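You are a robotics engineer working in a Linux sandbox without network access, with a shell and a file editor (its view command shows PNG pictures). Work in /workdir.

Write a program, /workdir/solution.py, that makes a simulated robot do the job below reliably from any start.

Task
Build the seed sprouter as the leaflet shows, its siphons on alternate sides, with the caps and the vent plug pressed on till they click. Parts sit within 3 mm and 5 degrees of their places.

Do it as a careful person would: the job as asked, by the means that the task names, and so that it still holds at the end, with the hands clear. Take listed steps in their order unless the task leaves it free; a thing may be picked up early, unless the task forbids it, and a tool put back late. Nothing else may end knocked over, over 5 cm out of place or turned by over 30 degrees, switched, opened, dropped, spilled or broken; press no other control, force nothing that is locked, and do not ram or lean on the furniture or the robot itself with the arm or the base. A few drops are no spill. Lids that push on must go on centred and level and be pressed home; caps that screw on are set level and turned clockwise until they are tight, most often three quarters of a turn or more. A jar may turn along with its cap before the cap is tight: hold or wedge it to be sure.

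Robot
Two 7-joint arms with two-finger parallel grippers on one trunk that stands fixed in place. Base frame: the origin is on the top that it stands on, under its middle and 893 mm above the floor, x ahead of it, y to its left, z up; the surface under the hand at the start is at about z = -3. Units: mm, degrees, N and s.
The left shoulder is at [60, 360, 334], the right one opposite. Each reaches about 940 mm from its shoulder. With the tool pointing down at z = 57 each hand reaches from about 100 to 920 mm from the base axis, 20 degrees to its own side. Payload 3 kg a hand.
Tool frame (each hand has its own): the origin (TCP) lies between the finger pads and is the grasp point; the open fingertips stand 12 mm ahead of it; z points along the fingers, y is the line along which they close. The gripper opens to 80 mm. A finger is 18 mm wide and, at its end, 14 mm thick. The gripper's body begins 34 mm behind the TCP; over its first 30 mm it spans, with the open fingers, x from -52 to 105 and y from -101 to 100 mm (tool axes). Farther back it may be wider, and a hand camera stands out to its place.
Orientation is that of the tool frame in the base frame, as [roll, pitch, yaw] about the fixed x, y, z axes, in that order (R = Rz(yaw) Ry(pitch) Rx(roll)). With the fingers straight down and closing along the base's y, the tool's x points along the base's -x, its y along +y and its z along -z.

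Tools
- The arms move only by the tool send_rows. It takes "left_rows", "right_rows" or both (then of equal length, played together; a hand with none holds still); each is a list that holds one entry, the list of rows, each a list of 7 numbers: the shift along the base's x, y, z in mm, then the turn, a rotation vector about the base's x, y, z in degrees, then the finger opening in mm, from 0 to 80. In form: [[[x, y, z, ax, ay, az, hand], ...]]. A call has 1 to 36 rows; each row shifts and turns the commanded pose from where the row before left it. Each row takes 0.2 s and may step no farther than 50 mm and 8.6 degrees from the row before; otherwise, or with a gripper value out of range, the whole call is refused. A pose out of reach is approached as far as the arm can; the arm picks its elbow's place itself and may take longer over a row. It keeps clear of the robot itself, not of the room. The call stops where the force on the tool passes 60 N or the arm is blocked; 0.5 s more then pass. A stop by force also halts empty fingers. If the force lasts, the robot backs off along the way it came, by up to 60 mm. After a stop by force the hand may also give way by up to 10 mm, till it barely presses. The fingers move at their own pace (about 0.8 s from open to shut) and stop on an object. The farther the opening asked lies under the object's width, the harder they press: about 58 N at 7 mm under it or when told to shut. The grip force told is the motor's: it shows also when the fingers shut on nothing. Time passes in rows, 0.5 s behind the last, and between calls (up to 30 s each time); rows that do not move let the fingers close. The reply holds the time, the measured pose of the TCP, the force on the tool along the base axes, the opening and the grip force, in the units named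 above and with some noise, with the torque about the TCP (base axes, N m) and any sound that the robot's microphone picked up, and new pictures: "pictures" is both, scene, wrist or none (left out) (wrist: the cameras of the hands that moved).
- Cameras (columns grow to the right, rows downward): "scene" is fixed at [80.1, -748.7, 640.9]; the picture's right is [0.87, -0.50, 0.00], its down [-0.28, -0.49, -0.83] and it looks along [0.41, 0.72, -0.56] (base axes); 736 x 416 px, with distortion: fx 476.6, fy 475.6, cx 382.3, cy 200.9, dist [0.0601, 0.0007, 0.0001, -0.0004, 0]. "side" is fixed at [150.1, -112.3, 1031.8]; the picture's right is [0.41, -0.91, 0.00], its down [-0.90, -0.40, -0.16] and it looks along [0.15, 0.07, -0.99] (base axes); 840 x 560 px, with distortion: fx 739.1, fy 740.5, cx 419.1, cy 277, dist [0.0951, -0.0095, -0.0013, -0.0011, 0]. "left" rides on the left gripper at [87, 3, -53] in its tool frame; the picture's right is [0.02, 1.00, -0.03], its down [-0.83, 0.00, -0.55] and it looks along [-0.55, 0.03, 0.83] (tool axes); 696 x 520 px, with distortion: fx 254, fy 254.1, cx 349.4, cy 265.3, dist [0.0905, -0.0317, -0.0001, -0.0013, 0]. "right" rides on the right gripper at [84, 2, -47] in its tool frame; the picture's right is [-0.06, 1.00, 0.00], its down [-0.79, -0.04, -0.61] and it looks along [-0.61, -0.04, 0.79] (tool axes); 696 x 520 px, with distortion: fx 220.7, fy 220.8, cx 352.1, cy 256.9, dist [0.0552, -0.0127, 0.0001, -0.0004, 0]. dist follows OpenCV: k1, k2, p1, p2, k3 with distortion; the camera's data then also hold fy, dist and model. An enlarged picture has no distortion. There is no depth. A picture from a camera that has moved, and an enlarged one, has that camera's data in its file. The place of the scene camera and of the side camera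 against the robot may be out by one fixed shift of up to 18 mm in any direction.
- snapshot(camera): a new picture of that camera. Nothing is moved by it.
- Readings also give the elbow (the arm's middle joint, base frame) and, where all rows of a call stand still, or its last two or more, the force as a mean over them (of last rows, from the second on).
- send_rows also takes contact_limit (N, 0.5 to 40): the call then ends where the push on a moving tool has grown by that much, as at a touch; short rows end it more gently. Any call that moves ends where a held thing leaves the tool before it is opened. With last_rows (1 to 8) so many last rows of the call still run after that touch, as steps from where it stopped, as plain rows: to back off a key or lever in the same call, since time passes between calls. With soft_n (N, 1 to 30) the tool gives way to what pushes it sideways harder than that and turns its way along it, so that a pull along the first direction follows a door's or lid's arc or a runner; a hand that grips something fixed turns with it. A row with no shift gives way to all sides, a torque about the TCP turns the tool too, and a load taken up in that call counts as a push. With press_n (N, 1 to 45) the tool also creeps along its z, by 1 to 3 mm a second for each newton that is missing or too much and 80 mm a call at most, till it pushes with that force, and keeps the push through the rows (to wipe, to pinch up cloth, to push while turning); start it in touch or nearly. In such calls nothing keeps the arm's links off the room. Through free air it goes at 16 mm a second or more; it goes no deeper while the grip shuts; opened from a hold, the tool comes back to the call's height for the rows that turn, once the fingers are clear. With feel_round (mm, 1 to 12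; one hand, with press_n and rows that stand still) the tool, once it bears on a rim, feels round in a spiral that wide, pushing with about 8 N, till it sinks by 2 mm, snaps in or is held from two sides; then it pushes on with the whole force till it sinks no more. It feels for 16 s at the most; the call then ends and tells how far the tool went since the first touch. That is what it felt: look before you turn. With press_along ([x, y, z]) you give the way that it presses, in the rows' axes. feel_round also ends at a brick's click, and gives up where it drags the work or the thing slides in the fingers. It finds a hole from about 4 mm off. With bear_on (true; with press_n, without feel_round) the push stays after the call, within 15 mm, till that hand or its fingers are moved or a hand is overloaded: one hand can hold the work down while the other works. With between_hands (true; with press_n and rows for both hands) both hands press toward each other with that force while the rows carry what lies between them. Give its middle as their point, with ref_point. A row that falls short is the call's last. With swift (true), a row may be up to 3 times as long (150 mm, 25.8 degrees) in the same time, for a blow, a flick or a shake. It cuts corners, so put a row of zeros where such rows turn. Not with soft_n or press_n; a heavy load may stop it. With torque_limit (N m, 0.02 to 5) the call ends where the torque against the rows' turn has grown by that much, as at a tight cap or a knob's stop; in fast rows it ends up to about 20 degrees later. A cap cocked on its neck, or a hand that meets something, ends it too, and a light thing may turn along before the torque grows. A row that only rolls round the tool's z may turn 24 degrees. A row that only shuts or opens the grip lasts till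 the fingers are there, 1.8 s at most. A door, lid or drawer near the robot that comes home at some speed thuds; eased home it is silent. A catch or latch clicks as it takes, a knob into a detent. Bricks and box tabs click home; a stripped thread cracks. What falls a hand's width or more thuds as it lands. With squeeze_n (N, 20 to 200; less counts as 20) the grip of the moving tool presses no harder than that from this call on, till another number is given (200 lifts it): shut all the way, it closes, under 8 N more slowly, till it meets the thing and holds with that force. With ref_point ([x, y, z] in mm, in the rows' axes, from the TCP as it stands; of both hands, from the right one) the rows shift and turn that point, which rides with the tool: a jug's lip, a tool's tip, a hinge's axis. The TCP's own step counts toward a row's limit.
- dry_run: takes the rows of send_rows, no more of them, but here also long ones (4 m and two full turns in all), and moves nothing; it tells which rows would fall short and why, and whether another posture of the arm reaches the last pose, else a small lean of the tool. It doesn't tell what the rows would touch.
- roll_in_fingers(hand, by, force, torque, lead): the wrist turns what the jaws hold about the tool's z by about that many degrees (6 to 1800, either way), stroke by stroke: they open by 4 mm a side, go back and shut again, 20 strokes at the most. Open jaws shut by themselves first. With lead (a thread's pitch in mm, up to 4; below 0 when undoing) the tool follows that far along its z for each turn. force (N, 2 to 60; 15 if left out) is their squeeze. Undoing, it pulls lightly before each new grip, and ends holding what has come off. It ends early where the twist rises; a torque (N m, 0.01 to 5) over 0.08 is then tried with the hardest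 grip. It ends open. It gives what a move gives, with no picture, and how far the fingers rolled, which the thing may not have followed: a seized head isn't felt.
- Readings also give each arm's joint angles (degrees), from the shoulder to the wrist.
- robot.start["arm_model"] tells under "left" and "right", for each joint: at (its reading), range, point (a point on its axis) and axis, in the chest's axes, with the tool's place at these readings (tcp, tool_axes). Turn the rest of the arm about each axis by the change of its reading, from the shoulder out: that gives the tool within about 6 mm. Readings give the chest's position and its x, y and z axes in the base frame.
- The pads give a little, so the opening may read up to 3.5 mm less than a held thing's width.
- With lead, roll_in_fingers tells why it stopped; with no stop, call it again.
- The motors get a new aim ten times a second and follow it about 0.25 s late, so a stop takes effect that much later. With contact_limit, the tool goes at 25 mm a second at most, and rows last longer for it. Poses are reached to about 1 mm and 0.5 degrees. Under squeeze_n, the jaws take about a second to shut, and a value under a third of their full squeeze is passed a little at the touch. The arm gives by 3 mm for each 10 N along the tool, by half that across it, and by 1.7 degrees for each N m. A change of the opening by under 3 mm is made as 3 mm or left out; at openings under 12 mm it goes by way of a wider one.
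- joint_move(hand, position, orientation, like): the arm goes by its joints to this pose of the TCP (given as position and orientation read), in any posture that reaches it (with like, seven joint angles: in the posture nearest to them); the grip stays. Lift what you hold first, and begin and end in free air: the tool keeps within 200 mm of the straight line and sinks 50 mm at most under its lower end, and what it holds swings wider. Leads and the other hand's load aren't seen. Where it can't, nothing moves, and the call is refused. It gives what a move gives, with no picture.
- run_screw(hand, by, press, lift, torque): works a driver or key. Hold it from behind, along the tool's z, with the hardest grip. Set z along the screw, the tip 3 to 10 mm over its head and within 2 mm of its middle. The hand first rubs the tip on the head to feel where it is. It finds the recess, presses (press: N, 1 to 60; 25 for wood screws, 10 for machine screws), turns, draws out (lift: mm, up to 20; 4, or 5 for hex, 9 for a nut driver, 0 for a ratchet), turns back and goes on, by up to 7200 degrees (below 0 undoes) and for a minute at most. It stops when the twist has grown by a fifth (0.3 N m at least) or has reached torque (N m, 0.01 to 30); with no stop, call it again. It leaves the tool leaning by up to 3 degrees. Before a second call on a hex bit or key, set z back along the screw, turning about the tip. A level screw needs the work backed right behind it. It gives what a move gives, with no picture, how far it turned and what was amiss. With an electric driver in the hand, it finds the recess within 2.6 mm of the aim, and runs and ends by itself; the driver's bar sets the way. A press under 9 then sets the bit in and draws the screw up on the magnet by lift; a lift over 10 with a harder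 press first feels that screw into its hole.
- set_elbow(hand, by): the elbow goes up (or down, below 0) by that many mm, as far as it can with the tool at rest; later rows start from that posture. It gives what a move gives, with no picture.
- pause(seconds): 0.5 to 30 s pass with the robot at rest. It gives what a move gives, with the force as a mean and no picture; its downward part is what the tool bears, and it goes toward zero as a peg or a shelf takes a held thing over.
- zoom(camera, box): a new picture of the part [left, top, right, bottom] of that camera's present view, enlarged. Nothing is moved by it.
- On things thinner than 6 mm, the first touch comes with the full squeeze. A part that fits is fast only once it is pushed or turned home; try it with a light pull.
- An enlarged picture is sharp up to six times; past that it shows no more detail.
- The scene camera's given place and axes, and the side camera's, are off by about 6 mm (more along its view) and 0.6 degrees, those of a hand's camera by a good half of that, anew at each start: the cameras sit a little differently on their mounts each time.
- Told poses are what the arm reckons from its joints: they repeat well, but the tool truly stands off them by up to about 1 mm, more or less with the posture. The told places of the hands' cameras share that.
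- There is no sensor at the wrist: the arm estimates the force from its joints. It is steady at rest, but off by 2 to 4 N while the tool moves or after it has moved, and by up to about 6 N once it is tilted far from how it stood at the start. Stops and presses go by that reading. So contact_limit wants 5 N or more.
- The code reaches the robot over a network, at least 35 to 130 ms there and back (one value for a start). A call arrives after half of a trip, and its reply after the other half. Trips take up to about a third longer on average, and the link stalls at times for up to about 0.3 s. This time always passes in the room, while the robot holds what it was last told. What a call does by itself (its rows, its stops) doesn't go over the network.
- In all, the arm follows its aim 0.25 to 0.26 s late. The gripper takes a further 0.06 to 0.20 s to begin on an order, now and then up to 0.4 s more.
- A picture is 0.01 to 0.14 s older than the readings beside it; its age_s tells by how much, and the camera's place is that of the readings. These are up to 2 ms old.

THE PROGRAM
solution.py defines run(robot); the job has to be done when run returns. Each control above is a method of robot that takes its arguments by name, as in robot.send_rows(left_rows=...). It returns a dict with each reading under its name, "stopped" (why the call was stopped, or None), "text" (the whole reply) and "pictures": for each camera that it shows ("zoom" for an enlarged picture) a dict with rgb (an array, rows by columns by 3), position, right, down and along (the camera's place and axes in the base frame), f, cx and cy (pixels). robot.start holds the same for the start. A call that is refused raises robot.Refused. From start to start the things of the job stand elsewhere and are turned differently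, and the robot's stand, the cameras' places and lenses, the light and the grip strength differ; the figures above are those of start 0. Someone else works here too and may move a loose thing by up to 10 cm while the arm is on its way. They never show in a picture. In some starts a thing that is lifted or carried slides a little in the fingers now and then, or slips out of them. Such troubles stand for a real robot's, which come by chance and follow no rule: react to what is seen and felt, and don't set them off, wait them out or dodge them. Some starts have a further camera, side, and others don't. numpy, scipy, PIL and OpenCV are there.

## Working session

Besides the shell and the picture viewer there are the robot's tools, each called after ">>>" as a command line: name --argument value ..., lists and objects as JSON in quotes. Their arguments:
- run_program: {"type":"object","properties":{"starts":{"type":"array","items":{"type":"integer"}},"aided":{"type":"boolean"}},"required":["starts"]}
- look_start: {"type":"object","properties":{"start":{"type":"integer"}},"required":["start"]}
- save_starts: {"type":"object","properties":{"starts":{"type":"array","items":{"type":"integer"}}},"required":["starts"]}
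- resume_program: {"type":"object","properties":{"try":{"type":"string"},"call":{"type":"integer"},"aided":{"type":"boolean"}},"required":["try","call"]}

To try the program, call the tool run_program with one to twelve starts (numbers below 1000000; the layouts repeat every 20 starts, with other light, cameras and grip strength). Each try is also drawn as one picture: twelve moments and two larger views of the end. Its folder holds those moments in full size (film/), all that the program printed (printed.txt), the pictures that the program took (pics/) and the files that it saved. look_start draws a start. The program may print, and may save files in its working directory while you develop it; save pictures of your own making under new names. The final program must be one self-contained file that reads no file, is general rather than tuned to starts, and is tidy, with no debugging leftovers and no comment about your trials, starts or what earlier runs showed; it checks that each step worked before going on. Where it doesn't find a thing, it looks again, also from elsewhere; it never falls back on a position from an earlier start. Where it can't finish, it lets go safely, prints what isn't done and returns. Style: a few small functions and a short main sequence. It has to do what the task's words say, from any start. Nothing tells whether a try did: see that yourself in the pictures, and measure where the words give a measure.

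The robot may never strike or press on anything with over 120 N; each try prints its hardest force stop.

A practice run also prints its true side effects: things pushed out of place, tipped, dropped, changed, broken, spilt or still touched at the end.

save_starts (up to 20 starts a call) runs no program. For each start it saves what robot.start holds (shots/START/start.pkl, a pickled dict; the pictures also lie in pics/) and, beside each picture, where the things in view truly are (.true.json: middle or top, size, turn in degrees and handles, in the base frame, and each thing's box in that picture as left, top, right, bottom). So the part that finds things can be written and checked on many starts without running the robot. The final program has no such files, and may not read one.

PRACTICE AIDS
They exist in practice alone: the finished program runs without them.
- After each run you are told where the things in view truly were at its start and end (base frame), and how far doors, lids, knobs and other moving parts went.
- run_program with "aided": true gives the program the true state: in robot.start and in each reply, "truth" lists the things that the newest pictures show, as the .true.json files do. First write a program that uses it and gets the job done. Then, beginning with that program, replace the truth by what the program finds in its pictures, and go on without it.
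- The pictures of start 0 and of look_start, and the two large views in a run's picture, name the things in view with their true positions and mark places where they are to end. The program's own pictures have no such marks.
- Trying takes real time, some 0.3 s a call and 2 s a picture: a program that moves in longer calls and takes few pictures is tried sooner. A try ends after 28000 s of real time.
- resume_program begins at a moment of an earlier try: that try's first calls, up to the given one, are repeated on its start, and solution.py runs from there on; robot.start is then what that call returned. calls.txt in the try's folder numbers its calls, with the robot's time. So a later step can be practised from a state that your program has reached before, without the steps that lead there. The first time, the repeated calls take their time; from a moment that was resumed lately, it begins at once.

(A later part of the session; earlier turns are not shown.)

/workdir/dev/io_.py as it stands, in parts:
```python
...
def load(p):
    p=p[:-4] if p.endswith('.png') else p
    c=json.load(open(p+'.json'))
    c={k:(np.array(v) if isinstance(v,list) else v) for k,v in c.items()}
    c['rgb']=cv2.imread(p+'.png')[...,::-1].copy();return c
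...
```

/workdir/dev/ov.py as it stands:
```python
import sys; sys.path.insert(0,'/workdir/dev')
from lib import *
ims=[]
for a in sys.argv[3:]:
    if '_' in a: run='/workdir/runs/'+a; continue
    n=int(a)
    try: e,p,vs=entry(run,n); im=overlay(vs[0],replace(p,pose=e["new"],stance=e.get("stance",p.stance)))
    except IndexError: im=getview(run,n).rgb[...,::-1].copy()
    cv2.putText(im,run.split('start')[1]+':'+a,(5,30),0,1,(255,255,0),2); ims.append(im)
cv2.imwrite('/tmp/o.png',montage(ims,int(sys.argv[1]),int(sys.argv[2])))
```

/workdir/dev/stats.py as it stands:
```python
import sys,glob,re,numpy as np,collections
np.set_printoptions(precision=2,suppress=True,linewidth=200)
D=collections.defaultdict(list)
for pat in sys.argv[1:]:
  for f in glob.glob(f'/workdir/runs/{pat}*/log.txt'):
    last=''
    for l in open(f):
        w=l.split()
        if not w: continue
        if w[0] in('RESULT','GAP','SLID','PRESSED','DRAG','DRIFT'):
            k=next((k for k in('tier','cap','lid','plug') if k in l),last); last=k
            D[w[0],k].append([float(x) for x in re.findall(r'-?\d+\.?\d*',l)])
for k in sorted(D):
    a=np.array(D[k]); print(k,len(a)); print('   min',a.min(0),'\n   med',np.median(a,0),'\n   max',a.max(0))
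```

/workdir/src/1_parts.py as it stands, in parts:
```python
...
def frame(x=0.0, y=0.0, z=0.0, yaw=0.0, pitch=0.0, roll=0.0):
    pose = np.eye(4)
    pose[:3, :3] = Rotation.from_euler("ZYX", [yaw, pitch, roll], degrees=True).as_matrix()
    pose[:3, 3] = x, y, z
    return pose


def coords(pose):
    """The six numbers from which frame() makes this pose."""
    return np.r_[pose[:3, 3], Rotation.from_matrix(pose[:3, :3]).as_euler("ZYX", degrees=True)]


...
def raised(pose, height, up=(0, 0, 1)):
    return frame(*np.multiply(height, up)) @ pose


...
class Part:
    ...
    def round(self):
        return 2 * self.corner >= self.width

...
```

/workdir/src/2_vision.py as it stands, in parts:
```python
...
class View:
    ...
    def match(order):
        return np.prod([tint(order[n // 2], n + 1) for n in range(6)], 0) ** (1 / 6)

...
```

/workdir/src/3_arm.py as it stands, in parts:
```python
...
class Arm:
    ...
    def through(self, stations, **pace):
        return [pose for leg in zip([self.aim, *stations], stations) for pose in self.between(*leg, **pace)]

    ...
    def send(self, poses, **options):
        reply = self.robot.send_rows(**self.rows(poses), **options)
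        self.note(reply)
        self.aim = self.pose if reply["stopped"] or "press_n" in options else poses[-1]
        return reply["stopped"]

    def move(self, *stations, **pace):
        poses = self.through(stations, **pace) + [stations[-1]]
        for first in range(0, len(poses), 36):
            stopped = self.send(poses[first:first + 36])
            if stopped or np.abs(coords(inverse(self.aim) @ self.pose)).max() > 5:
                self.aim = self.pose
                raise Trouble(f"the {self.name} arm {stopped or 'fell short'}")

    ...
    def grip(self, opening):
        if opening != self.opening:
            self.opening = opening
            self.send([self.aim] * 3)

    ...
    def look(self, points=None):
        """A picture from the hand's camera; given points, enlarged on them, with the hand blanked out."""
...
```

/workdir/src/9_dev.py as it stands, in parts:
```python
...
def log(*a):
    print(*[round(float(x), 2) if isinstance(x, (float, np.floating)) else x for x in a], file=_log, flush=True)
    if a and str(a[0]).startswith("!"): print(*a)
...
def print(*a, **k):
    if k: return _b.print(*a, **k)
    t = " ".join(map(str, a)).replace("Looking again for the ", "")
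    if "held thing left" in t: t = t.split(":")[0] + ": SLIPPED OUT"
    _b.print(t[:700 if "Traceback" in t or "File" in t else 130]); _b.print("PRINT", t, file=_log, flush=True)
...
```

```bash
cd /workdir && grep -h "^PRINT" runs/0{1[4-9],2[0-6]}*/log.txt | grep -v -E "DROP|test drop|ASIDE|TIPPED" | sed -E 's/\[.*//; s/(green|orange|purple) //g; s/row [0-9]+/row N/' | cut -c1-140 | sort | uniq -c | sort -rn; python3 dev/stats.py 020 021 026 | grep -A3 -E "PRESSED|GAP"
```

```text
     28 PRINT The sprouter is built.
     12 PRINT cap: no arm can take the cap
     10 PRINT Not done: the plug could not be fitted. Still to be fitted: plug.
      9 PRINT plug: no arm can take the plug
      9 PRINT cap: the left arm fell short
      9 PRINT ! FELT tier 
      8 PRINT lid: the fingers met something on their way to the lid
      7 PRINT tier: the tier does not go down into its place
      7 PRINT plug: the plug was not found
      6 PRINT tier: the tier was not found
      6 PRINT tier: the tier is no longer where it was
      5 PRINT Not done: the cap could not be fitted. Still to be fitted: cap, tier, cap, tier, cap, lid, plug.
      4 PRINT ! FELT plug 
      3 PRINT tier: no arm can take the tier
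      3 PRINT tier: SLIPPED OUT
      3 PRINT plug: the right arm fell short
      2 PRINT plug: the right arm stopped in row N (right hand): the force on the tool passed its limit at 68 N (the readings are from after the sto
      2 PRINT plug: the right arm stopped in row N (right hand): the force on the tool passed its limit at 60 N (the readings are from after the sto
      2 PRINT plug: the plug is no longer where it was
      2 PRINT lid: SLIPPED OUT
      2 PRINT Not done: the tier could not be fitted. Still to be fitted: tier, cap, tier, cap, lid, plug.
      2 PRINT Not done: the left arm fell short. Still to be fitted: cap, lid, plug.
      2 PRINT ! Traceback (most recent call last):
      2 PRINT ! FELT cap 
      1 PRINT tier: the left arm fell short
      1 PRINT plug: the right arm stopped in row N (right hand): the force on the tool passed its limit at 75 N (the readings are from after the sto
      1 PRINT plug: the right arm stopped in row N (right hand): the force on the tool passed its limit at 73 N (the readings are from after the sto
      1 PRINT plug: the right arm stopped in row N (right hand): the force on the tool passed its limit at 66 N (the readings are from after the sto
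      1 PRINT plug: the right arm stopped in row N (right hand): the arm was blocked (forearm on something outside); the commanded pose is now the m
      1 PRINT plug: the plug does not go down into its place
      1 PRINT plug: SLIPPED OUT
      1 PRINT lid: the lid is no longer where it was
      1 PRINT lid: the fingers missed the lid
      1 PRINT cap: the fingers missed the cap
      1 PRINT cap: the cap is no longer where it was
      1 PRINT cap: SLIPPED OUT
      1 PRINT Not done: the tier could not be fitted. Still to be fitted: tier, cap, tier, cap, tier, cap, lid, plug.
      1 PRINT Not done: the right arm stopped in row N (right hand): the force on the tool passed its limit at 77 N (the readings are from after the
      1 PRINT Not done: the right arm fell short. Still to be fitted: plug.
      1 PRINT Not done: the right arm fell short. Still to be fitted: cap, lid, plug.
      1 PRINT Not done: the lid could not be fitted. Still to be fitted: lid, plug.
      1 PRINT Not done: the left arm fell short. Still to be fitted: tier, cap, lid, plug.
      1 PRINT Not done: the fingers met something on their way to the cap. Still to be fitted: cap, lid, plug.
('GAP', 'cap') 71
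   min [-1.05 -1.28 -2.68 -0.45 -0.49 -0.5   0.   -2.4  -2.9  -2.2 ] 
   med [ 0.21 -0.06  0.6   0.06 -0.09  0.    0.    0.   -0.2   0.9 ] 
   max [1.35 1.5  7.03 0.57 0.4  0.4  1.   2.9  3.4  8.9 ]
('GAP', 'lid') 22
   min [-1.1  -0.89 -1.03 -0.32 -0.6  -0.49  0.   -2.6  -1.   -3.5 ] 
   med [ 0.32  0.14  0.17 -0.04 -0.15  0.05  0.    0.2   0.15  0.95] 
   max [1.34 1.33 3.01 0.41 0.81 0.36 1.   2.4  1.8  5.2 ]
('GAP', 'plug') 22
   min [-0.59 -1.16 -3.16 -0.51 -0.31 -0.6   0.   -2.3  -2.1  -0.5 ] 
   med [ 0.1  -0.35  1.52 -0.04 -0.08 -0.01  0.    0.   -0.05  1.7 ] 
   max [ 0.89  0.86 11.33  1.5   0.41  0.19  1.    2.5   3.8   4.9 ]
('GAP', 'tier') 95
   min [-0.93 -1.39 -2.19 -0.5  -0.77 -1.19  0.   -2.4  -2.6  -2.  ] 
   med [ 0.37 -0.04 -0.22 -0.01 -0.06 -0.03  0.    0.    0.    1.1 ] 
   max [ 1.61  0.91 16.29  0.48  0.41  0.48  0.    2.5   2.6   5.8 ]
('PRESSED', 'cap') 37
   min [-0.67 -1.12 -2.38 -0.55 -0.7  -0.9   1.   -5.6  -3.5  -0.4 ] 
   med [ 0.17 -0.23 -1.43 -0.03 -0.2  -0.1   1.   -0.8  -0.5  25.7 ] 
   max [ 1.31  1.29  0.73  0.38  0.3   0.9   1.    1.8   2.8  45.5 ]
('PRESSED', 'plug') 9
   min [-0.4  -1.5  -1.74 -0.16 -0.5  -0.7   1.   -1.4  -0.7  16.4 ] 
   med [ 0.45 -0.69 -0.71  0.   -0.2   0.5   1.    0.1   0.3  33.5 ] 
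   max [ 1.36  1.1   0.42  0.21 -0.1   0.8   1.    2.1   2.   40.2 ]
```

```bash
cd /workdir && python3 dev/stats.py 020 021 022 023 026 | grep -A3 -E "RESULT|SLID|DRIFT"; python3 - <<'E'
import glob,re,collections,numpy as np
D=collections.defaultdict(list)
for f in glob.glob('/workdir/runs/02[01236]*/log.txt'):
    for l in open(f):
        m=re.match(r'fit (\w+) (?:\w+ )?(tier|cap|lid|plug|dish) .* q ([\d.]+)',l)
        if m: D[m[1],m[2]].append(float(m[3]))
for k in sorted(D): print(k,len(D[k]),np.sort(D[k])[:1],np.percentile(D[k],[2,10,50]).round(2))
E
```

```text
('DRIFT', '') 50
   min [-0.38 -0.76] 
   med [-0.02 -0.06] 
   max [0.46 0.8 ]
('DRIFT', 'lid') 64
   min [-1.88 -2.77] 
   med [-0.02 -0.01] 
   max [3.74 2.33]
('DRIFT', 'tier') 280
   min [-2.1  -2.76] 
   med [ 0.03 -0.38] 
   max [2.05 2.45]
--
('RESULT', '') 50
   min [-0.61 -0.92 -0.49 -0.39 -0.36 -0.23  0.99] 
   med [ 0.17 -0.01 -0.06  0.   -0.07 -0.02  0.99] 
   max [1.61 1.3  0.34 0.21 0.25 0.19 1.  ]
('RESULT', 'cap') 186
   min [-2.88 -2.97 -0.95 -0.   -0.   -0.    0.75] 
   med [0.15 0.01 0.24 0.   0.   0.   1.  ] 
   max [ 3.6   2.28  2.17 -0.   -0.   -0.    1.  ]
('RESULT', 'lid') 126
   min [-3.16 -2.78 -1.97 -0.52 -0.48 -0.43  0.92] 
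   med [-0.01 -0.05  0.01  0.   -0.03 -0.01  0.99] 
   max [4.14 3.2  1.9  3.39 0.35 0.71 1.  ]
('RESULT', 'plug') 40
   min [-3.53 -1.66 -0.98  0.    0.   -0.    0.87] 
   med [-0.15 -0.2   0.68  0.    0.    0.    0.97] 
   max [ 2.53  3.25  2.27  0.    0.   -0.    0.98]
('RESULT', 'tier') 400
   min [-3.19 -3.05 -1.7  -0.77 -0.29 -0.36  0.99] 
   med [0.01 0.01 0.   0.   0.   0.   1.  ] 
   max [2.96 2.89 1.85 0.66 0.19 0.31 1.  ]
('SLID', 'cap') 119
   min [-0.24 -0.36 -1.93 -0.   -0.   -0.   14.8 ] 
   med [ 0.   0.   0.   0.   0.   0.  15.7] 
   max [ 0.24  0.58  0.61 -0.   -0.   -0.   16.3 ]
('SLID', 'lid') 38
   min [-1.28 -2.19 -2.87 -0.22 -0.64 -0.48 25.2 ] 
   med [-0.18 -0.04  0.01  0.   -0.06  0.   26.4 ] 
   max [ 0.36  0.92  2.64  4.38  1.79  0.85 27.  ]
('SLID', 'plug') 38
   min [-1.1  -0.24 -0.62  0.    0.   -0.   21.5 ] 
   med [ 0.   0.   0.   0.   0.   0.  22.4] 
   max [ 1.34  0.63  2.4   0.    0.   -0.   25.5 ]
('SLID', 'tier') 143
   min [-3.11 -1.5  -4.73 -0.48 -2.56 -0.8   2.3 ] 
   med [ 0.11 -0.05 -0.23 -0.04  0.   -0.01  2.9 ] 
   max [1.34 0.67 4.   0.98 2.65 0.84 3.1 ]
('fallen', 'cap') 22 [0.2] [0.23 0.88 0.92]
('fallen', 'lid') 23 [0.95] [0.96 0.98 0.99]
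('fallen', 'plug') 113 [0.] [0.1  0.17 0.52]
('fallen', 'tier') 70 [0.33] [0.4  0.52 0.97]
('find_dish', 'dish') 42 [0.93] [0.93 0.95 0.99]
('inspect', 'cap') 186 [0.75] [0.98 1.   1.  ]
('inspect', 'dish') 138 [0.99] [0.99 0.99 1.  ]
('inspect', 'lid') 126 [0.92] [0.94 0.96 0.99]
('inspect', 'plug') 40 [0.87] [0.89 0.93 0.97]
('inspect', 'tier') 396 [0.99] [0.99 1.   1.  ]
('measure_held', 'cap') 240 [0.] [0.   0.56 0.99]
('measure_held', 'lid') 88 [0.76] [0.77 0.85 0.97]
('measure_held', 'plug') 116 [0.] [0.3 0.6 0.8]
('measure_held', 'tier') 309 [0.31] [0.84 0.94 0.99]
('refind', 'cap') 145 [0.] [0.67 0.87 0.96]
('refind', 'lid') 35 [0.07] [0.6  0.92 0.99]
('refind', 'plug') 127 [0.42] [0.54 0.79 0.91]
('refind', 'tier') 104 [0.] [0.02 0.85 0.99]
('survey', 'cap') 355 [0.] [0.31 0.34 0.88]
('survey', 'lid') 301 [0.24] [0.28 0.48 0.51]
('survey', 'plug') 417 [0.1] [0.26 0.35 0.47]
('survey', 'tier') 236 [0.] [0.47 0.81 0.98]
('take', 'cap') 50 [0.86] [0.86 0.95 0.99]
('take', 'lid') 25 [0.78] [0.79 0.83 0.98]
('take', 'plug') 16 [0.66] [0.67 0.8  0.95]
('take', 'tier') 66 [0.62] [0.7  0.86 0.98]
```

```bash
cd /workdir && ls runs/026_start119 runs/026_start119/film | head -40; grep -E "^(DRIFT|RESULT|GAP)" runs/026_start116/log.txt | grep -v cap | cut -c1-120 | tail -22; python3 -c "
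import json,glob
print(json.load(open(glob.glob('shots/2/pics/*scene*.true.json')[0])))" | cut -c1-900
```

```text
runs/026_start119:
calls.txt
film
film.png
fits.pkl
log.txt
pics
printed.txt
solution.py

runs/026_start119/film:
00_0s.png
01_40s.png
02_81s.png
03_122s.png
04_174s.png
05_248s.png
06_309s.png
07_431s.png
08_595s.png
09_741s.png
10_869s.png
11_982s.png
RESULT orange tier right [-0.93  0.47 -0.24 -0.08 -0.11 -0.01] 1.0
DRIFT [ 0.61 -1.14]
RESULT orange tier left [ 0.83  0.53  0.23  0.06 -0.09 -0.11] 1.0
DRIFT [-0.39 -1.17]
RESULT orange tier left [-0.13 -0.04 -0.11 -0.02 -0.06 -0.12] 1.0
DRIFT [-0.34 -1.3 ]
GAP purple tier [ 0.57  0.23 -0.21  0.09 -0.1   0.07] 0 [-0.1 -0.1  0.6]
RESULT purple tier left [-0.65  0.25  0.27 -0.11  0.02  0.06] 1.0
RESULT purple tier left [-0.02  0.25 -0.09 -0.02  0.05  0.04] 1.0
DRIFT [ 0.17 -0.63]
RESULT purple tier right [-2.18 -2.68 -0.34  0.07  0.01  0.03] 1.0
DRIFT [-2.02  2.45]
RESULT purple tier right [ 0.27  0.05 -0.07  0.01  0.04 -0.07] 0.99
DRIFT [-1.97  2.18]
GAP lid [-0.1   0.12  0.25 -0.03 -0.26  0.11] 0 [-0.9  0.6  2.5]
RESULT lid right [ 0.01 -0.41  0.17 -0.19  0.04  0.03] 0.99
RESULT lid left [ 0.67  0.62  0.11  0.07 -0.04 -0.1 ] 0.99
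DRIFT [-1.75  1.51]
GAP plug [-0.31 -0.24  1.58 -0.13 -0.2  -0.2 ] 0 [ 0.  -0.1  1.1]
RESULT plug left [-0.39 -1.07  1.92  0.   -0.    0.  ] 0.97
RESULT plug left [-0.57  1.21 -0.57  0.    0.    0.  ] 0.97
RESULT lid left [-0.97 -0.02  0.05  0.13  0.02 -0.03] 0.99
{'time_s': 0.0, 'things': [{'name': 'sprouting tier', 'centre': [346.0, -332.0, 17.0], 'size': [110.0, 110.0, 37.0], 'yaw': 179.0, 'tilt': 0, 'foot_top_z': [-1.0, 36.0], 'box': [257, 144, 313, 188]}, {'name': 'sprouting tier', 'centre': [394.0, 84.0, 17.0], 'size': [110.0, 110.0, 37.0], 'yaw': -76.0, 'tilt': 0, 'foot_top_z': [-1.0, 36.0], 'box': [274, 260, 359, 337]}, {'name': 'sprouting tier', 'centre': [422.0, 224.0, 17.0], 'size': [110.0, 110.0, 37.0], 'yaw': 17.0, 'tilt': 0, 'foot_top_z': [-1.0, 36.0], 'box': [275, 322, 374, 422]}, {'name': 'sprouter lid', 'centre': [355.0, -194.0, 12.0], 'size': [108.0, 108.0, 27.0], 'yaw': 8.0, 'tilt': 0, 'foot_top_z': [-1.0, 26.0], 'box': [266, 183, 330, 227]}, {'name': 'siphon cap', 'centre': [273.0, 172.0, 8.0], 'size': [17.0, 17.0, 18.0], 'yaw': -169.0, 'tilt': 0, 'foot_top_z': [-1.0, 17.0], 'box': [394, 310, 404, 323]}, {'name': 'siphon cap', 
```

```bash
cd /workdir && cat > dev/drift.py <<'E'
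import glob,re,sys,numpy as np
np.set_printoptions(precision=1,suppress=True,linewidth=200,floatmode='fixed',sign=' ')
for pat in sys.argv[1:]:
  for f in sorted(glob.glob(f'/workdir/runs/{pat}*/log.txt')):
    arm=None; dish={}; out=[]; 
    for l in open(f):
        m=re.match(r'\s+\d+ [\d.]+ \w+ ([lr]) ',l)
        if m: arm=m[1]
        if l.startswith('PRESSED'): out.append('P%d'%float(re.findall(r'-?[\d.]+',l)[-1]))
        if l.startswith('GAP'): out.append('|'+l.split('[')[0].split()[-1][0])
        if l.startswith('PRINT DROP'): out.append('D')
        if l.startswith('NUDGE'): out.append('N')
        m=re.match(r'fit inspect (?:\w+ )?(tier|lid|dish) .* q [\d.]+ \[([^\]]*)\]',l)
        if m:
            p=np.array(m[2].split(),float)[:2]
            dish.setdefault(arm,p)
            if m[1]!='dish': out.append(arm+'%.1f'%np.linalg.norm(p-dish[arm]))
    print(f.split('/')[3][4:],' '.join(out))
E
python3 dev/drift.py 020 021 026
```

```text
start10 D |t |t l1.4 l1.6 |c P20 r1.9 |t r0.4 r0.4 |c P20 r1.0 |t r1.0 l1.3 |c P24 r2.0 D r2.0 r1.7 r1.7 r1.9 r1.5 r1.9 r1.9 r1.7 r1.8
start5 D
start6 D |t r0.6 r0.3 |c P3 r0.3 D l0.5 |t l0.6 r0.7 |c P36 r1.3 D |t l1.4 |t l1.4
start7 D |t |t r0.3 r0.1 |c P36 r0.2 D l0.4 |t l1.1 l1.2 |c P38 l2.2 D l2.2 |t l1.6 l1.5 |c P39 r2.4 r2.2 |l r1.2 l1.4 D |p
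start8 D |t l1.1 l1.2 |c l0.4 D |t l0.1 |t l0.8 r0.7 |c r0.6 D |t l2.2 |t l1.9
start9 D |t r0.7 r0.8 |c P31 r1.2 |t r0.8 l1.2 |c P28 l1.7 |t l0.9 |c |c r1.3 |c P23 r1.9 D r2.0 |l r3.8 r3.7 D l3.2 |p l2.7
start100 |t r0.6 r0.6 |c r0.3 |t r0.8 l0.7 |c r1.4 |t r0.6 l0.5 |c l0.6 |l l1.3 l1.2 |p P27 l0.9
start101 |t l0.1 r0.2 |c P40 l1.1 |t l1.3 r1.3 |c P41 r1.9 |t r0.1 l0.4 |c P40 r2.4 |l r0.6 l0.8 |p l1.9
start102 |t r1.0 r0.8 |c l2.3 |t l1.7 l1.5 |c P0 l1.8 |t l1.3 l1.4 |c P22 r3.0 |l r2.4 l2.0 |p |p l1.6 |p l3.2
start103 |t r0.8 r0.7 |c P37 r0.9 |t r0.3 l0.1 |c P0 l1.9 |t l0.4 l0.4 |c P23 r2.3 |l r0.5 l0.8 |p P34 l2.8
start104 |t l0.1 r0.4 |c r1.7 |t r0.8 l0.7 |c l0.4 |t l0.7 r0.7 |c l1.5 |l l0.9 l0.8 |p l1.1
start105 |t r0.2 r0.3 |c l0.3 |t l0.4 l0.5 |c r0.5 |t r0.6 l0.8 |c l0.3 |l l0.6 l0.4 |p l1.8
start106 |t l1.4 r1.5
start107 |t r0.2 r0.4 |c r1.0 |t r0.1 l0.1 |c P17 l0.2 |t l0.4 l0.6 |c r0.9 |l r1.0 l1.2 |p P40 l0.8
start108 |t l0.6 l0.3 |c P33 l1.1 |t l0.9 r1.0 |c P30 r1.2 |t r1.2 l1.3 |c P25 r2.1 |l r4.5 r4.3 |p l4.1
start109 |t r0.2 r0.3 |c r0.5 |t r0.7 l1.1 |c l0.6 |t l0.7 l0.8 |c r1.6 |l r1.1 r1.2 |p l1.6
start110 |t l0.4 r0.9 |c r0.8 |t r0.5 l0.5 |c r0.2 |t r0.4 l0.5 |c P22 r2.3 |l r1.3 l1.2 |p l1.1
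start111 |t l1.5 r1.5 |c r1.7 |t r1.9 l1.7 |c r1.6 |t r1.3 l1.7 |c P1 r1.6 |l r1.1 l1.8 |p P23 l2.5
start112 D |t l1.6 r1.4 |c r0.8 D r0.9 |t r1.0 r1.0 r1.0 |c l1.2 |t l0.9 l0.7 |c l1.2 D l0.9 |l l0.2 l0.2 |p P40 l2.1
start113 D |t l0.5 r1.0 |c r0.3 D l0.2 |t l0.4 r0.4 |c P0 r0.3 |t r1.0 l0.8 |c P15 r0.4 D r0.5 |l r0.6 l1.1 |p P32 l2.4
start114 |t l0.7 r0.8 |c r1.2 D |t l0.8 |t l1.1 r1.4 |c P20 l1.5 D |t
start115 |t l0.3 r0.1 |c P37 l1.8 |t l1.5 r1.4 |c P33 l2.3 |t l1.8 l2.1 |c P33 r1.0 D |l r0.3 |l r0.5 l0.9 |p P38 l1.6
start116 D |t |t |t |t r1.2 r1.2 |c P39 l1.0 D l0.8 |t l1.2 r1.3 |c P45 l1.2 D l1.3 |t l0.7 l0.7 |c P40 r3.2 D r2.9 |l r2.6 l2.3 |p P16 l3.1
start117 D |t |t r0.5 r0.6 |c l1.1 D |t l1.2 |t l0.4 r0.5 |c r0.5 D r0.8 |t r0.4 l0.5 |c r1.1 D r0.8 |l r0.5 r0.4 |p l1.7
start118 D |t l0.3 r0.2 |c P22 l0.5 D |t |t |t |t |t |t |t |t |t |t |t l0.9 r1.0 |t r1.1 r1.4 |c P22 r1.2 D r1.4 |t r1.3 l1.1 |c P25 r1.4 D r1.3 |l r2.9 l2.5 |p l1.7
start119 D |t r1.6 r1.5 |c l1.1 |t l1.9 r2.0 |c r2.2 D l2.3 |t l1.3 l1.4 |c r1.7 D D |l l1.8 |l l2.6 r2.6 |p P33 l2.6
```

```bash
cd /workdir && grep -B22 -A8 "^PRESSED" runs/026_start116/log.txt | awk '/^--/{n++} n==2' | sed -E 's/ q \[[^]]*\]//' | cut -c1-190; grep -B9 -A6 "^GAP lid" runs/021_start108/log.txt | sed -E 's/ q \[[^]]*\]//' | cut -c1-190
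```

```text
--
   523 820.0 send_ l  [345.1, -114.1, 129.3] F [0.7, -0.2, -0.5] w 26.8 
   524 821.5 send_ l  [345.0, -114.0, 189.6] F [0.3, 0.9, -0.9] w 26.8 
   525 824.9 send_ l  [382.8, -135.0, 214.7] F [-1.8, 0.7, -1.4] w 26.8 
   526 826.6 send_ l  [382.7, -135.0, 214.6] F [-1.8, 0.7, -1.4] w 79.8 
fit inspect cap [527] score 0.99 q 1.0 [ 344.85 -114.7   114.68  -30.67   -0.      0.  ] d [-0.71  0.04  1.01  0.   -0.    0.  ] 107.19
RESULT cap left [-0.71  0.04  1.01  0.   -0.    0.  ] 1.0
   528 830.3 send_ l  [344.6, -113.2, 189.2] F [-0.5, -0.7, -0.8] w 79.8 
   529 832.3 send_ l  [344.6, -113.2, 189.2] F [-0.5, -0.7, -0.8] w 0.0 
   530 833.6 send_ l  [343.9, -113.5, 174.0] F [0.4, 0.5, -0.8] w 0.0 
   531 836.0 send_ l {'contact_limit': 12} [344.6, -115.6, 143.8] F [-0.4, 0.6, 0.7] w 0.0 {'stopped': 'contact'}
   532 836.8 send_ l  [344.9, -115.2, 143.7] F [-0.8, 0.1, 3.3] w 0.0 
   533 837.5 send_ l  [345.0, -115.6, 143.6] F [0.1, 1.1, 7.7] w 0.0 
   534 838.3 send_ l  [345.0, -116.0, 143.5] F [-0.7, 2.5, 12.1] w 0.0 
   535 839.0 send_ l  [344.8, -116.0, 143.4] F [-0.1, 1.2, 15.7] w 0.0 
   536 839.8 send_ l  [344.9, -116.0, 143.3] F [-0.6, 2.4, 20.1] w 0.0 
   537 840.5 send_ l  [344.8, -115.9, 143.2] F [-0.3, 0.9, 23.6] w 0.0 
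   538 841.3 send_ l  [344.8, -116.0, 143.1] F [-0.9, 2.2, 28.0] w 0.0 
   539 842.0 send_ l  [344.7, -115.8, 143.1] F [0.1, 0.0, 29.3] w 0.0 
   540 842.8 send_ l  [344.8, -115.9, 143.0] F [-0.6, 1.1, 33.7] w 0.0 
   541 843.5 send_ l  [344.8, -116.1, 142.8] F [-1.4, 2.5, 38.0] w 0.0 
   542 844.3 send_ l  [344.9, -115.7, 142.0] F [-0.8, 0.8, 40.4] w 0.0 {'heard': 'snap'}
DRAG [ 0.3 -0.1 -1.8] [-0.8  0.8 40.4]
PRESSED [ 0.05 -1.   -2.22 -0.13 -0.1   0.9 ] 1 [-0.8  0.8 40.4]
   543 845.8 send_ l  [341.8, -111.0, 181.3] F [0.4, -0.3, -1.2] w 0.0 
   544 849.4 send_ l  [382.9, -134.7, 215.1] F [-1.2, 0.3, -1.8] w 0.0 
   545 851.3 send_ l  [382.9, -134.7, 215.2] F [-1.1, 0.3, -1.8] w 79.8 
fit inspect cap [546] score 0.99 q 1.0 [ 343.27 -112.52  114.27  -30.67   -0.     -0.  ] d [-2.47  1.08 -0.41  0.   -0.   -0.  ] 107.19
RESULT cap left [-2.47  1.08 -0.41  0.   -0.   -0.  ] 1.0
   547 855.2 send_ l  [422.3, 164.2, 273.9] F [-0.3, -0.3, -2.2] w 79.8 
   548 858.2 send_ l  [470.0, 470.7, 400.0] F [0.1, 0.5, -0.9] w 79.8 
   549 859.5 joint l  [470.3, 470.2, 400.1] F [-0.1, 0.2, -0.9] w 79.8 
fit <genexpr> lid [268] score 0.99 q 0.99 [ 309.27 -395.62    1.79  -17.44   -0.01   -0.07] d [ 0.01 -0.01 -0.01 -0.02  0.01 -0.  ] 106.92
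   269 492.1 send_ r  [309.6, -395.7, 49.2] F [0.5, 0.1, -1.5] w 25.7 
   270 496.8 send_ r  [314.7, -105.0, 203.8] F [-0.5, 0.9, -0.7] w 25.7 
fit measure_held lid [271] score 1.0 q 0.95 [ 315.2  -105.85  176.98   87.46   -0.29   -0.27] d [-0.41 -0.33  0.19 -0.12  0.05 -0.22] 106.92
fit <genexpr> lid [271] score 1.0 q 0.95 [ 315.27 -105.83  176.85   87.47   -0.28   -0.02] d [-0.39 -0.4   0.05 -0.12  0.07  0.04] 106.92
fit <genexpr> lid [271] score 0.95 q 0.94 [ 315.19 -105.87  177.02   87.43   -0.27   -0.38] d [-0.01  0.01  0.04 -0.03  0.02 -0.1 ] 106.92
SLID lid [-0.47 -0.27 -0.07 -0.1   0.05  0.09] 25.7
   272 498.5 send_ r  [314.8, -104.9, 188.8] F [-0.4, 0.9, 0.6] w 25.7 
   273 500.8 send_ r {'contact_limit': 12} [315.5, -104.7, 158.5] F [-2.6, -0.3, 5.2] w 25.7 {'stopped': 'contact'}
GAP lid [ 0.28  1.33 -0.22 -0.32 -0.26 -0.11] 0 [-2.6 -0.3  5.2]
   274 502.2 send_ r  [315.5, -105.6, 158.4] F [-0.5, 0.8, 0.4] w 36.7 
   275 503.9 send_ r  [315.5, -105.8, 218.1] F [0.0, -0.7, -0.4] w 36.7 
   276 507.5 send_ r  [356.4, -91.2, 240.1] F [-0.6, -0.8, 1.0] w 36.7 
   277 509.1 send_ r  [356.4, -91.2, 240.0] F [-0.6, -0.9, 1.2] w 80.0 
fit inspect lid [278] score 0.99 q 0.97 [ 319.58 -105.39  131.88   87.55   -0.37   -0.19] d [ 0.72 -2.78  0.11 -0.11 -0.37 -0.19] 106.92
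RESULT lid right [ 0.72 -2.78  0.11 -0.11 -0.37 -0.19] 0.97
```

```bash
cd /workdir && cat src/1_parts.py src/2_vision.py src/3_arm.py > solution.py && cat >> solution.py <<'E'


def run(robot):
    arm = Arm(robot, "left", 1)
    for p in (frame(330, 100, 300, -90, 0), frame(330, 80, 160, -90, -20)):
        arm.move(p)
        r = robot.snapshot(camera="left")
        print([(t["name"][-4:], t["centre"]) for t in r["truth"] if isinstance(t, dict)])
    arm.look(np.array([[250, -170, 0], [380, -40, 170], [380, -170, 0], [250, -40, 170], [250, -40, 0], [380, -40, 0]]))
E
tail -1 runs/021_start108/calls.txt; grep -E "fit (inspect|find)" runs/021_start108/log.txt | cut -c1-110; python3 dev/ov.py 2 600 021_start108 278 271
```

```text
309 572.3 s joint_move
fit find_dish dish [22, 24] score 0.86 q 0.95 [ 315.91 -107.52    1.81   87.25    0.     -0.  ] d [-1.52  0.01
fit inspect dish [26] score 0.95 q 1.0 [ 315.87 -107.46    1.85  -92.76   -0.02   -0.03] d [-0.06 -0.04  0.04 
fit inspect dish [44] score 0.95 q 1.0 [ 315.73 -107.76    2.67  -92.67    0.05    0.07] d [ 0.25 -0.17  0.86 
fit inspect dish [70] score 0.95 q 1.0 [ 315.75 -107.52    2.37  -92.78    0.01   -0.04] d [ 0.01 -0.16  0.11 
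fit inspect green tier [89] score 0.83 q 1.0 [ 316.43 -107.73   44.12  -92.63    0.      0.05] d [ 0.17  0.69 
fit inspect green tier [94] score 0.83 q 1.0 [ 316.13 -107.56   44.12  -92.59    0.02    0.06] d [-0.15 -0.31 
fit inspect cap [113] score 0.89 q 1.0 [ 314.58 -133.77   55.07 -152.59    0.     -0.  ] d [ 0.8   0.68  1.23 
fit inspect cap [129] score 0.89 q 1.0 [ 313.81 -132.73   54.59 -152.59   -0.      0.  ] d [ 0.21 -1.28 -0.48 
fit inspect green tier [134] score 0.83 q 1.0 [ 314.98 -106.85   44.07  -92.69   -0.      0.06] d [-0.66 -1.18
fit inspect orange tier [153] score 0.99 q 1.0 [ 316.49 -106.81   73.29   87.15    0.03   -0.01] d [ 0.11 -1.5
fit inspect orange tier [158] score 0.99 q 1.0 [ 316.33 -106.99   73.51   87.25   -0.03   -0.07] d [-0.19  0.1
fit inspect cap [177] score 0.76 q 1.0 [ 317.53  -81.54   84.44 -172.75    0.     -0.  ] d [-0.02 -0.21  1.21 
fit inspect cap [191] score 0.76 q 1.0 [ 315.33  -82.98   84.05 -172.75    0.     -0.  ] d [ 2.37  1.15 -0.39 
fit inspect orange tier [196] score 0.99 q 1.0 [ 314.58 -108.03   73.54   87.49   -0.1    -0.19] d [-1.12  1.7
fit inspect purple tier [215] score 1.0 q 1.0 [ 314.78 -107.06  102.85  -92.61    0.08    0.08] d [-0.98  0.16
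fit inspect purple tier [220] score 1.0 q 1.0 [ 314.82 -106.66  102.36  -92.71   -0.06    0.03] d [-0.41  0.02
fit inspect cap [239] score 0.89 q 1.0 [ 317.2  -132.42  113.4   -12.71    0.     -0.  ] d [ 3.6   0.28  1.32 
fit inspect cap [254] score 0.89 q 1.0 [ 315.72 -131.06  112.55  -12.71   -0.     -0.  ] d [-1.75  0.99 -0.85 
fit inspect purple tier [259] score 1.0 q 1.0 [ 316.78 -105.99  102.61  -92.34    0.     -0.04] d [-0.76  1.92
fit inspect lid [278] score 0.99 q 0.97 [ 319.58 -105.39  131.88   87.55   -0.37   -0.19] d [ 0.72 -2.78  0.11
fit inspect lid [283] score 0.99 q 0.97 [ 319.33 -105.43  131.71   87.61   -0.16   -0.2 ] d [-0.05  0.25 -0.17
fit inspect plug [302] score 0.94 q 0.93 [ 319.27 -105.29  149.87    7.61   -0.      0.  ] d [-0.04  0.15  1.6
fit inspect lid [306] score 0.99 q 0.97 [ 319.23 -105.11  131.79   87.41    0.02   -0.  ] d [ 0.32  0.12  0.07
```

View /tmp/o.png

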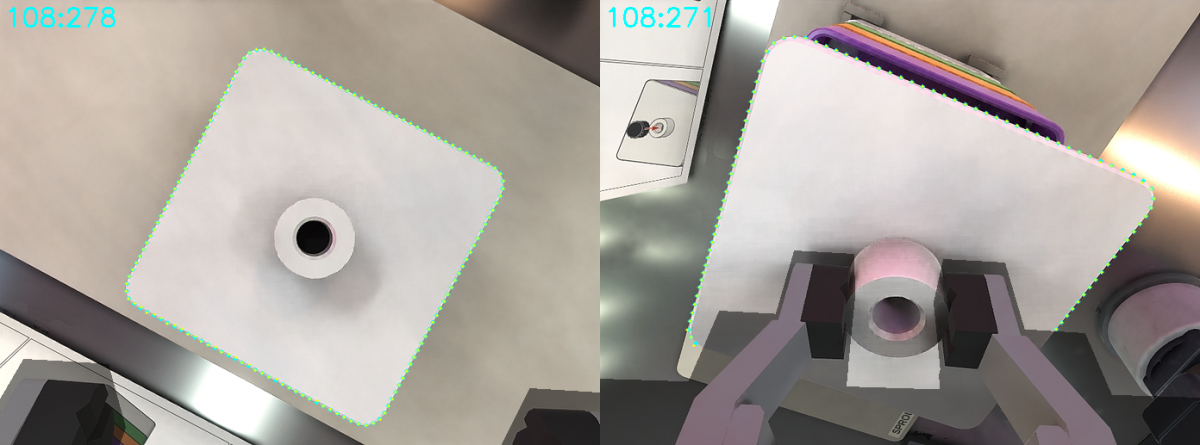

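>>> resume_program --try "021_start108" --call 309 --aided true

```text
start 108: the program ran to its end; ended at 578 s after 6 calls; force stops 0; side effects: none; picture: runs/027_start108/film.png
truly, at the start (base frame, mm): sprouting tier middle [353.0, 198.0, 19.0], turned 0.0 degrees; sprouting tier middle [333.0, -257.0, 19.0], turned 86.0 degrees; sprouting tier middle [338.0, 48.0, 19.0], turned 87.0 degrees; sprouter lid middle [309.0, -395.0, 14.0], turned -108.0 degrees; siphon cap middle [225.0, 104.0, 10.0], turned -69.0 degrees; siphon cap middle [232.0, 39.0, 10.0], turned -21.0 degrees; siphon cap middle [189.0, -262.0, 10.0], turned -164.0 degrees; vent plug middle [183.0, -381.0, 12.0], turned -162.0 degrees; sprouter leaflet middle [549.0, -191.0, 122.0], turned -92.0 degrees
truly, at the end (base frame, mm): sprouting tier middle [317.0, -107.0, 61.0], turned -92.0 degrees; sprouting tier middle [318.0, -107.0, 91.0], turned 88.0 degrees; sprouting tier middle [318.0, -106.0, 120.0], turned -92.0 degrees; sprouter lid middle [319.0, -105.0, 144.0], turned -2.0 degrees; siphon cap middle [316.0, -133.0, 62.0], turned -128.0 degrees; siphon cap middle [319.0, -81.0, 91.0], turned -104.0 degrees; siphon cap middle [317.0, -131.0, 120.0], turned -87.0 degrees; vent plug middle [319.0, -105.0, 160.0], turned -62.0 degrees; drip dish middle [316.0, -108.0, 26.0], turned -92.0 degrees; sprouter kit board middle [287.0, -106.0, 3.0], turned -93.0 degrees; sprouter leaflet middle [549.0, -191.0, 122.0], turned -92.0 degrees
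[('tier', [317.0, -107.0, 61.0]), ('tier', [318.0, -107.0, 91.0]), ('tier', [318.0, -106.0, 120.0]), (' lid', [319.0, -105.0, 144.0]), (' cap', [316.0, -133.0, 62.0]), (' cap', [319.0, -81.0, 91.0]), (' cap', [317.0, -131.0, 120.0]), ('plug', [319.0, -105.0, 160.0]), ('dish', [316.0, -108.0, 26.0]), ('oard', [287.0, -106.0, 3.0]), ('flet', [549.0, -191.0, 122.0])]
[('tier', [317.0, -107.0, 61.0]), ('tier', [318.0, -107.0, 91.0]), ('tier', [318.0, -106.0, 120.0]), (' lid', [319.0, -105.0, 144.0]), (' cap', [316.0, -133.0, 62.0]), (' cap', [319.0, -81.0, 91.0]), (' cap', [317.0, -131.0, 120.0]), ('plug', [319.0, -105.0, 160.0]), ('dish', [316.0, -108.0, 26.0]), ('oard', [287.0, -106.0, 3.0]), ('flet', [549.0, -191.0, 122.0])]
```

```bash
cd /workdir && cat src/1_parts.py src/2_vision.py src/3_arm.py > solution.py && cat >> solution.py <<'E'


def run(robot):
    arm = Arm(robot, "right", -1)
    arm.opening = 0
    def show(t):
        r = robot.snapshot(camera="right")
        print(t, coords(arm.pose).round(1), arm.force, [(t["name"][-4:], t["centre"]) for t in r["truth"] if isinstance(t, dict) and t["name"][-3:] in ("ier", "lid")])
    show("start")
    arm.send([raised(arm.aim, -15)] * 3); show("down")
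    arm.send(arm.through([raised(arm.aim, -23)], step=5), contact_limit=12); show("contact")
    arm.grip(37); show("open")
    arm.move(raised(arm.aim, 60), step=15); show("up")
E
grep -B25 "^GAP lid" runs/021_start108/log.txt | cut -c1-170 | grep -v genexpr
```

```text
   257 dry right_rows every row is in reach
PLAN lid right [ 0.08  0.03 26.64 20.   15.    0.  ]
   258 474.6 send_ r  [354.6, -90.9, 220.7] F [0.6, -1.8, 2.7] w 80.0 q [  8   4  29 129   7  80  13] 
fit inspect purple tier [259] score 1.0 q 1.0 [ 316.78 -105.99  102.61  -92.34    0.     -0.04] d [-0.76  1.92  0.25  0.37  0.   -0.04] 106.92
RESULT purple tier right [-0.76  1.92  0.25  0.37  0.   -0.04] 1.0
DRIFT [1.05 1.77]
   260 478.7 send_ r  [469.3, -470.2, 400.2] F [0.0, 1.1, 1.1] w 80.0 q [-15 -24   0 133   0  71 -15] 
   261 479.6 joint r  [470.3, -470.4, 400.0] F [-0.5, 1.1, 0.2] w 80.0 q [-15 -23   0 133   0  70 -15] 
   262 483.4 send_ r  [309.0, -393.6, 89.0] F [0.1, -0.6, 2.5] w 80.0 q [-12  -8   5 172  -2  30  -6] 
fit take lid [263] score 0.99 q 1.0 [ 309.12 -394.86    1.88  -17.61   -0.      0.  ] d [ 0.07 -0.57 -0.61 -0.09  0.    0.  ] 106.92
   264 485.1 send_ r  [308.9, -393.6, 89.1] F [0.1, -0.5, 2.5] w 42.0 q [-12  -8   5 172  -2  30  -6] 
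   265 486.7 send_ r  [307.9, -393.2, 58.6] F [0.3, 0.1, 2.2] w 42.0 q [-13   0   5 172  -6  22  -3] 
   266 488.7 send_ r {'contact_limit': 12} [310.0, -395.6, 28.8] F [0.1, 0.5, 3.1] w 42.0 q [-12   8   2 169 -12  16   0] 
   267 490.4 send_ r  [309.9, -395.6, 28.8] F [0.4, 0.5, 3.1] w 25.7 q [-12   8   2 169 -12  16   0] 
fit measure_held lid [268] score 1.0 q 0.99 [ 309.26 -395.61    1.8   -17.42   -0.02   -0.07] d [ 0.36 -0.67 -0.08  0.19 -0.02 -0.07] 106.92
   269 492.1 send_ r  [309.6, -395.7, 49.2] F [0.5, 0.1, -1.5] w 25.7 q [-13   3   4 171  -8  20  -2] 
   270 496.8 send_ r  [314.7, -105.0, 203.8] F [-0.5, 0.9, -0.7] w 25.7 q [ 24 -18  26 156  -5  47 -54] 
fit measure_held lid [271] score 1.0 q 0.95 [ 315.2  -105.85  176.98   87.46   -0.29   -0.27] d [-0.41 -0.33  0.19 -0.12  0.05 -0.22] 106.92
SLID lid [-0.47 -0.27 -0.07 -0.1   0.05  0.09] 25.7
   272 498.5 send_ r  [314.8, -104.9, 188.8] F [-0.4, 0.9, 0.6] w 25.7 q [ 23 -15  27 157  -7  44 -52] 
   273 500.8 send_ r {'contact_limit': 12} [315.5, -104.7, 158.5] F [-2.6, -0.3, 5.2] w 25.7 q [ 21 -10  28 157 -11  39 -48] {'stopped': 'contact'}
GAP lid [ 0.28  1.33 -0.22 -0.32 -0.26 -0.11] 0 [-2.6 -0.3  5.2]
```

>>> resume_program --try "021_start108" --call 272 --aided true

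```text
start 108: the program ran to its end; ended at 506 s after 10 calls; force stops 0; side effects: none; picture: runs/028_start108/film.png
truly, at the start (base frame, mm): sprouting tier middle [353.0, 198.0, 19.0], turned 0.0 degrees; sprouting tier middle [333.0, -257.0, 19.0], turned 86.0 degrees; sprouting tier middle [338.0, 48.0, 19.0], turned 87.0 degrees; sprouter lid middle [309.0, -395.0, 14.0], turned -108.0 degrees; siphon cap middle [225.0, 104.0, 10.0], turned -69.0 degrees; siphon cap middle [232.0, 39.0, 10.0], turned -21.0 degrees; siphon cap middle [189.0, -262.0, 10.0], turned -164.0 degrees; vent plug middle [183.0, -381.0, 12.0], turned -162.0 degrees; sprouter leaflet middle [549.0, -191.0, 122.0], turned -92.0 degrees
truly, at the end (base frame, mm): sprouting tier middle [317.0, -106.0, 61.0], turned -93.0 degrees; sprouting tier middle [318.0, -106.0, 91.0], turned 87.0 degrees; sprouting tier middle [319.0, -105.0, 120.0], turned -93.0 degrees; sprouter lid middle [319.0, -104.0, 144.0], turned -3.0 degrees; siphon cap middle [316.0, -132.0, 62.0], turned -128.0 degrees; siphon cap middle [319.0, -80.0, 91.0], turned -104.0 degrees; siphon cap middle [317.0, -130.0, 120.0], turned -87.0 degrees; vent plug middle [183.0, -381.0, 12.0], turned -162.0 degrees; drip dish middle [317.0, -107.0, 26.0], turned -93.0 degrees; sprouter kit board middle [287.0, -106.0, 3.0], turned -93.0 degrees; sprouter leaflet middle [549.0, -191.0, 122.0], turned -92.0 degrees; misting bottle middle [242.0, 460.0, 108.0], turned 167.0 degrees
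start [ 3.147e+02 -1.048e+02  1.890e+02  1.073e+02  1.450e+01 -1.000e-01] [-0.4  0.9  0.6] [('tier', [316.0, -107.0, 61.0]), ('tier', [316.0, -107.0, 91.0]), ('tier', [317.0, -106.0, 120.0]), (' lid', [315.0, -105.0, 175.0])]
down [ 3.147e+02 -1.050e+02  1.741e+02  1.073e+02  1.450e+01 -1.000e-01] [-0.5  0.5  0.7] [('tier', [316.0, -107.0, 61.0]), ('tier', [316.0, -107.0, 91.0]), ('tier', [317.0, -106.0, 120.0]), (' lid', [315.0, -105.0, 160.0])]
contact [ 3.150e+02 -1.042e+02  1.582e+02  1.072e+02  1.450e+01 -1.000e-01] [-0.5 -0.7  2.6] [('tier', [316.0, -107.0, 61.0]), ('tier', [316.0, -106.0, 90.0]), ('tier', [315.0, -106.0, 120.0]), (' lid', [315.0, -105.0, 144.0])]
open [ 3.150e+02 -1.048e+02  1.582e+02  1.073e+02  1.450e+01 -1.000e-01] [-0.2  0.1  0.6] [('tier', [317.0, -106.0, 61.0]), ('tier', [318.0, -106.0, 91.0]), ('tier', [319.0, -105.0, 120.0]), (' lid', [319.0, -104.0, 144.0])]
up [ 3.148e+02 -1.052e+02  2.183e+02  1.072e+02  1.440e+01 -1.000e-01] [ 0.1 -0.1 -0.7] [('tier', [317.0, -106.0, 61.0]), ('tier', [318.0, -106.0, 91.0]), ('tier', [319.0, -105.0, 120.0]), (' lid', [319.0, -104.0, 144.0])]
```

```bash
cd /workdir && cat src/1_parts.py src/2_vision.py src/3_arm.py > solution.py && cat >> solution.py <<'E'


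def run(robot):
    np.set_printoptions(suppress=True, precision=1)
    arm = Arm(robot, "right", -1)
    arm.opening = 0
    def show(t):
        r = robot.snapshot(camera="right")
        print(t, arm.pose[:3, 3], arm.width, *[np.int32(np.array(t["centre"][:2]) - [316, -108]) for t in r["truth"] if isinstance(t, dict) and t["name"][-3:] in ("ier", "lid", "ish")])
    arm.send([raised(arm.aim, -15)] * 3)
    arm.send(arm.through([raised(arm.aim, -23)], step=5), contact_limit=12); show("contact")
    for seq in ([37], [24, 37], [24, 28, 37], [28, 37], [37], [21, 24, 27, 30, 37]):
        for o in seq:
            arm.grip(o); show(f"open {o}")
        arm.grip(0); show("shut")
E
```

```text
(no output)
```

>>> resume_program --try "021_start108" --call 272 --aided true

```text
start 108: the program ran to its end; ended at 533 s after 44 calls; force stops 0; side effects: sp lid is still touched; picture: runs/029_start108/film.png
truly, at the start (base frame, mm): sprouting tier middle [353.0, 198.0, 19.0], turned 0.0 degrees; sprouting tier middle [333.0, -257.0, 19.0], turned 86.0 degrees; sprouting tier middle [338.0, 48.0, 19.0], turned 87.0 degrees; sprouter lid middle [309.0, -395.0, 14.0], turned -108.0 degrees; siphon cap middle [225.0, 104.0, 10.0], turned -69.0 degrees; siphon cap middle [232.0, 39.0, 10.0], turned -21.0 degrees; siphon cap middle [189.0, -262.0, 10.0], turned -164.0 degrees; vent plug middle [183.0, -381.0, 12.0], turned -162.0 degrees; sprouter leaflet middle [549.0, -191.0, 122.0], turned -92.0 degrees
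truly, at the end (base frame, mm): sprouting tier middle [316.0, -107.0, 61.0], turned -93.0 degrees; sprouting tier middle [316.0, -106.0, 90.0], turned 87.0 degrees; sprouting tier middle [316.0, -106.0, 120.0], turned -93.0 degrees; sprouter lid middle [315.0, -106.0, 144.0], turned -3.0 degrees; vent plug middle [183.0, -381.0, 12.0], turned -162.0 degrees; drip dish middle [317.0, -107.0, 26.0], turned -93.0 degrees; sprouter kit board middle [287.0, -106.0, 3.0], turned -93.0 degrees; sprouter leaflet middle [549.0, -191.0, 122.0], turned -92.0 degrees
contact [ 314.9 -104.2  158.2] 25.7 [0 1] [0 1] [0 2] [-1  3] [0 0]
open 37 [ 314.6 -104.4  158.1] 36.7 [1 2] [2 2] [3 3] [3 4] [1 1]
shut [ 314.6 -104.4  158.2] 25.7 [0 1] [0 2] [0 2] [-1  2] [1 1]
open 24 [ 314.6 -104.4  158.2] 25.7 [0 1] [0 2] [0 2] [-1  2] [1 1]
open 37 [ 314.6 -104.4  158.1] 36.8 [1 2] [2 2] [3 3] [4 4] [1 1]
shut [ 314.6 -104.4  158.2] 25.7 [0 1] [-1  2] [-1  2] [-1  2] [1 1]
open 24 [ 314.6 -104.4  158.2] 25.7 [0 1] [-1  2] [-1  2] [-1  2] [1 1]
open 28 [ 314.6 -104.4  158.1] 27.7 [0 1] [1 2] [0 2] [-1  2] [1 1]
open 37 [ 314.6 -104.4  158.1] 36.7 [0 1] [1 2] [0 2] [-1  2] [1 1]
shut [ 314.6 -104.4  157.9] 25.7 [0 1] [0 2] [0 2] [-1  2] [1 1]
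open 28 [ 314.6 -104.4  157.8] 27.8 [0 1] [0 2] [0 2] [-1  2] [1 1]
open 37 [ 314.6 -104.4  157.8] 36.8 [0 1] [0 2] [0 2] [-1  2] [1 1]
shut [ 314.5 -104.4  157.4] 25.7 [0 1] [0 2] [0 2] [-1  2] [1 1]
open 37 [ 314.4 -104.5  157.8] 36.8 [0 1] [0 2] [0 2] [-1  2] [1 1]
shut [ 314.4 -104.5  157.6] 25.7 [0 1] [0 2] [0 2] [-1  2] [1 1]
open 21 [ 314.4 -104.5  157.6] 25.7 [0 1] [0 2] [0 2] [-1  2] [1 1]
open 24 [ 314.4 -104.5  157.6] 25.7 [0 1] [0 2] [0 2] [-1  2] [1 1]
open 27 [ 314.4 -104.5  157.5] 26.8 [0 1] [0 2] [0 2] [-1  2] [1 1]
open 30 [ 314.4 -104.5  157.5] 29.8 [0 1] [0 2] [0 2] [-1  2] [1 1]
open 37 [ 314.3 -104.6  157.9] 36.8 [0 1] [0 2] [0 2] [-1  2] [1 1]
shut [ 314.3 -104.6  157.8] 25.7 [0 1] [0 2] [0 2] [-1  2] [1 1]
```

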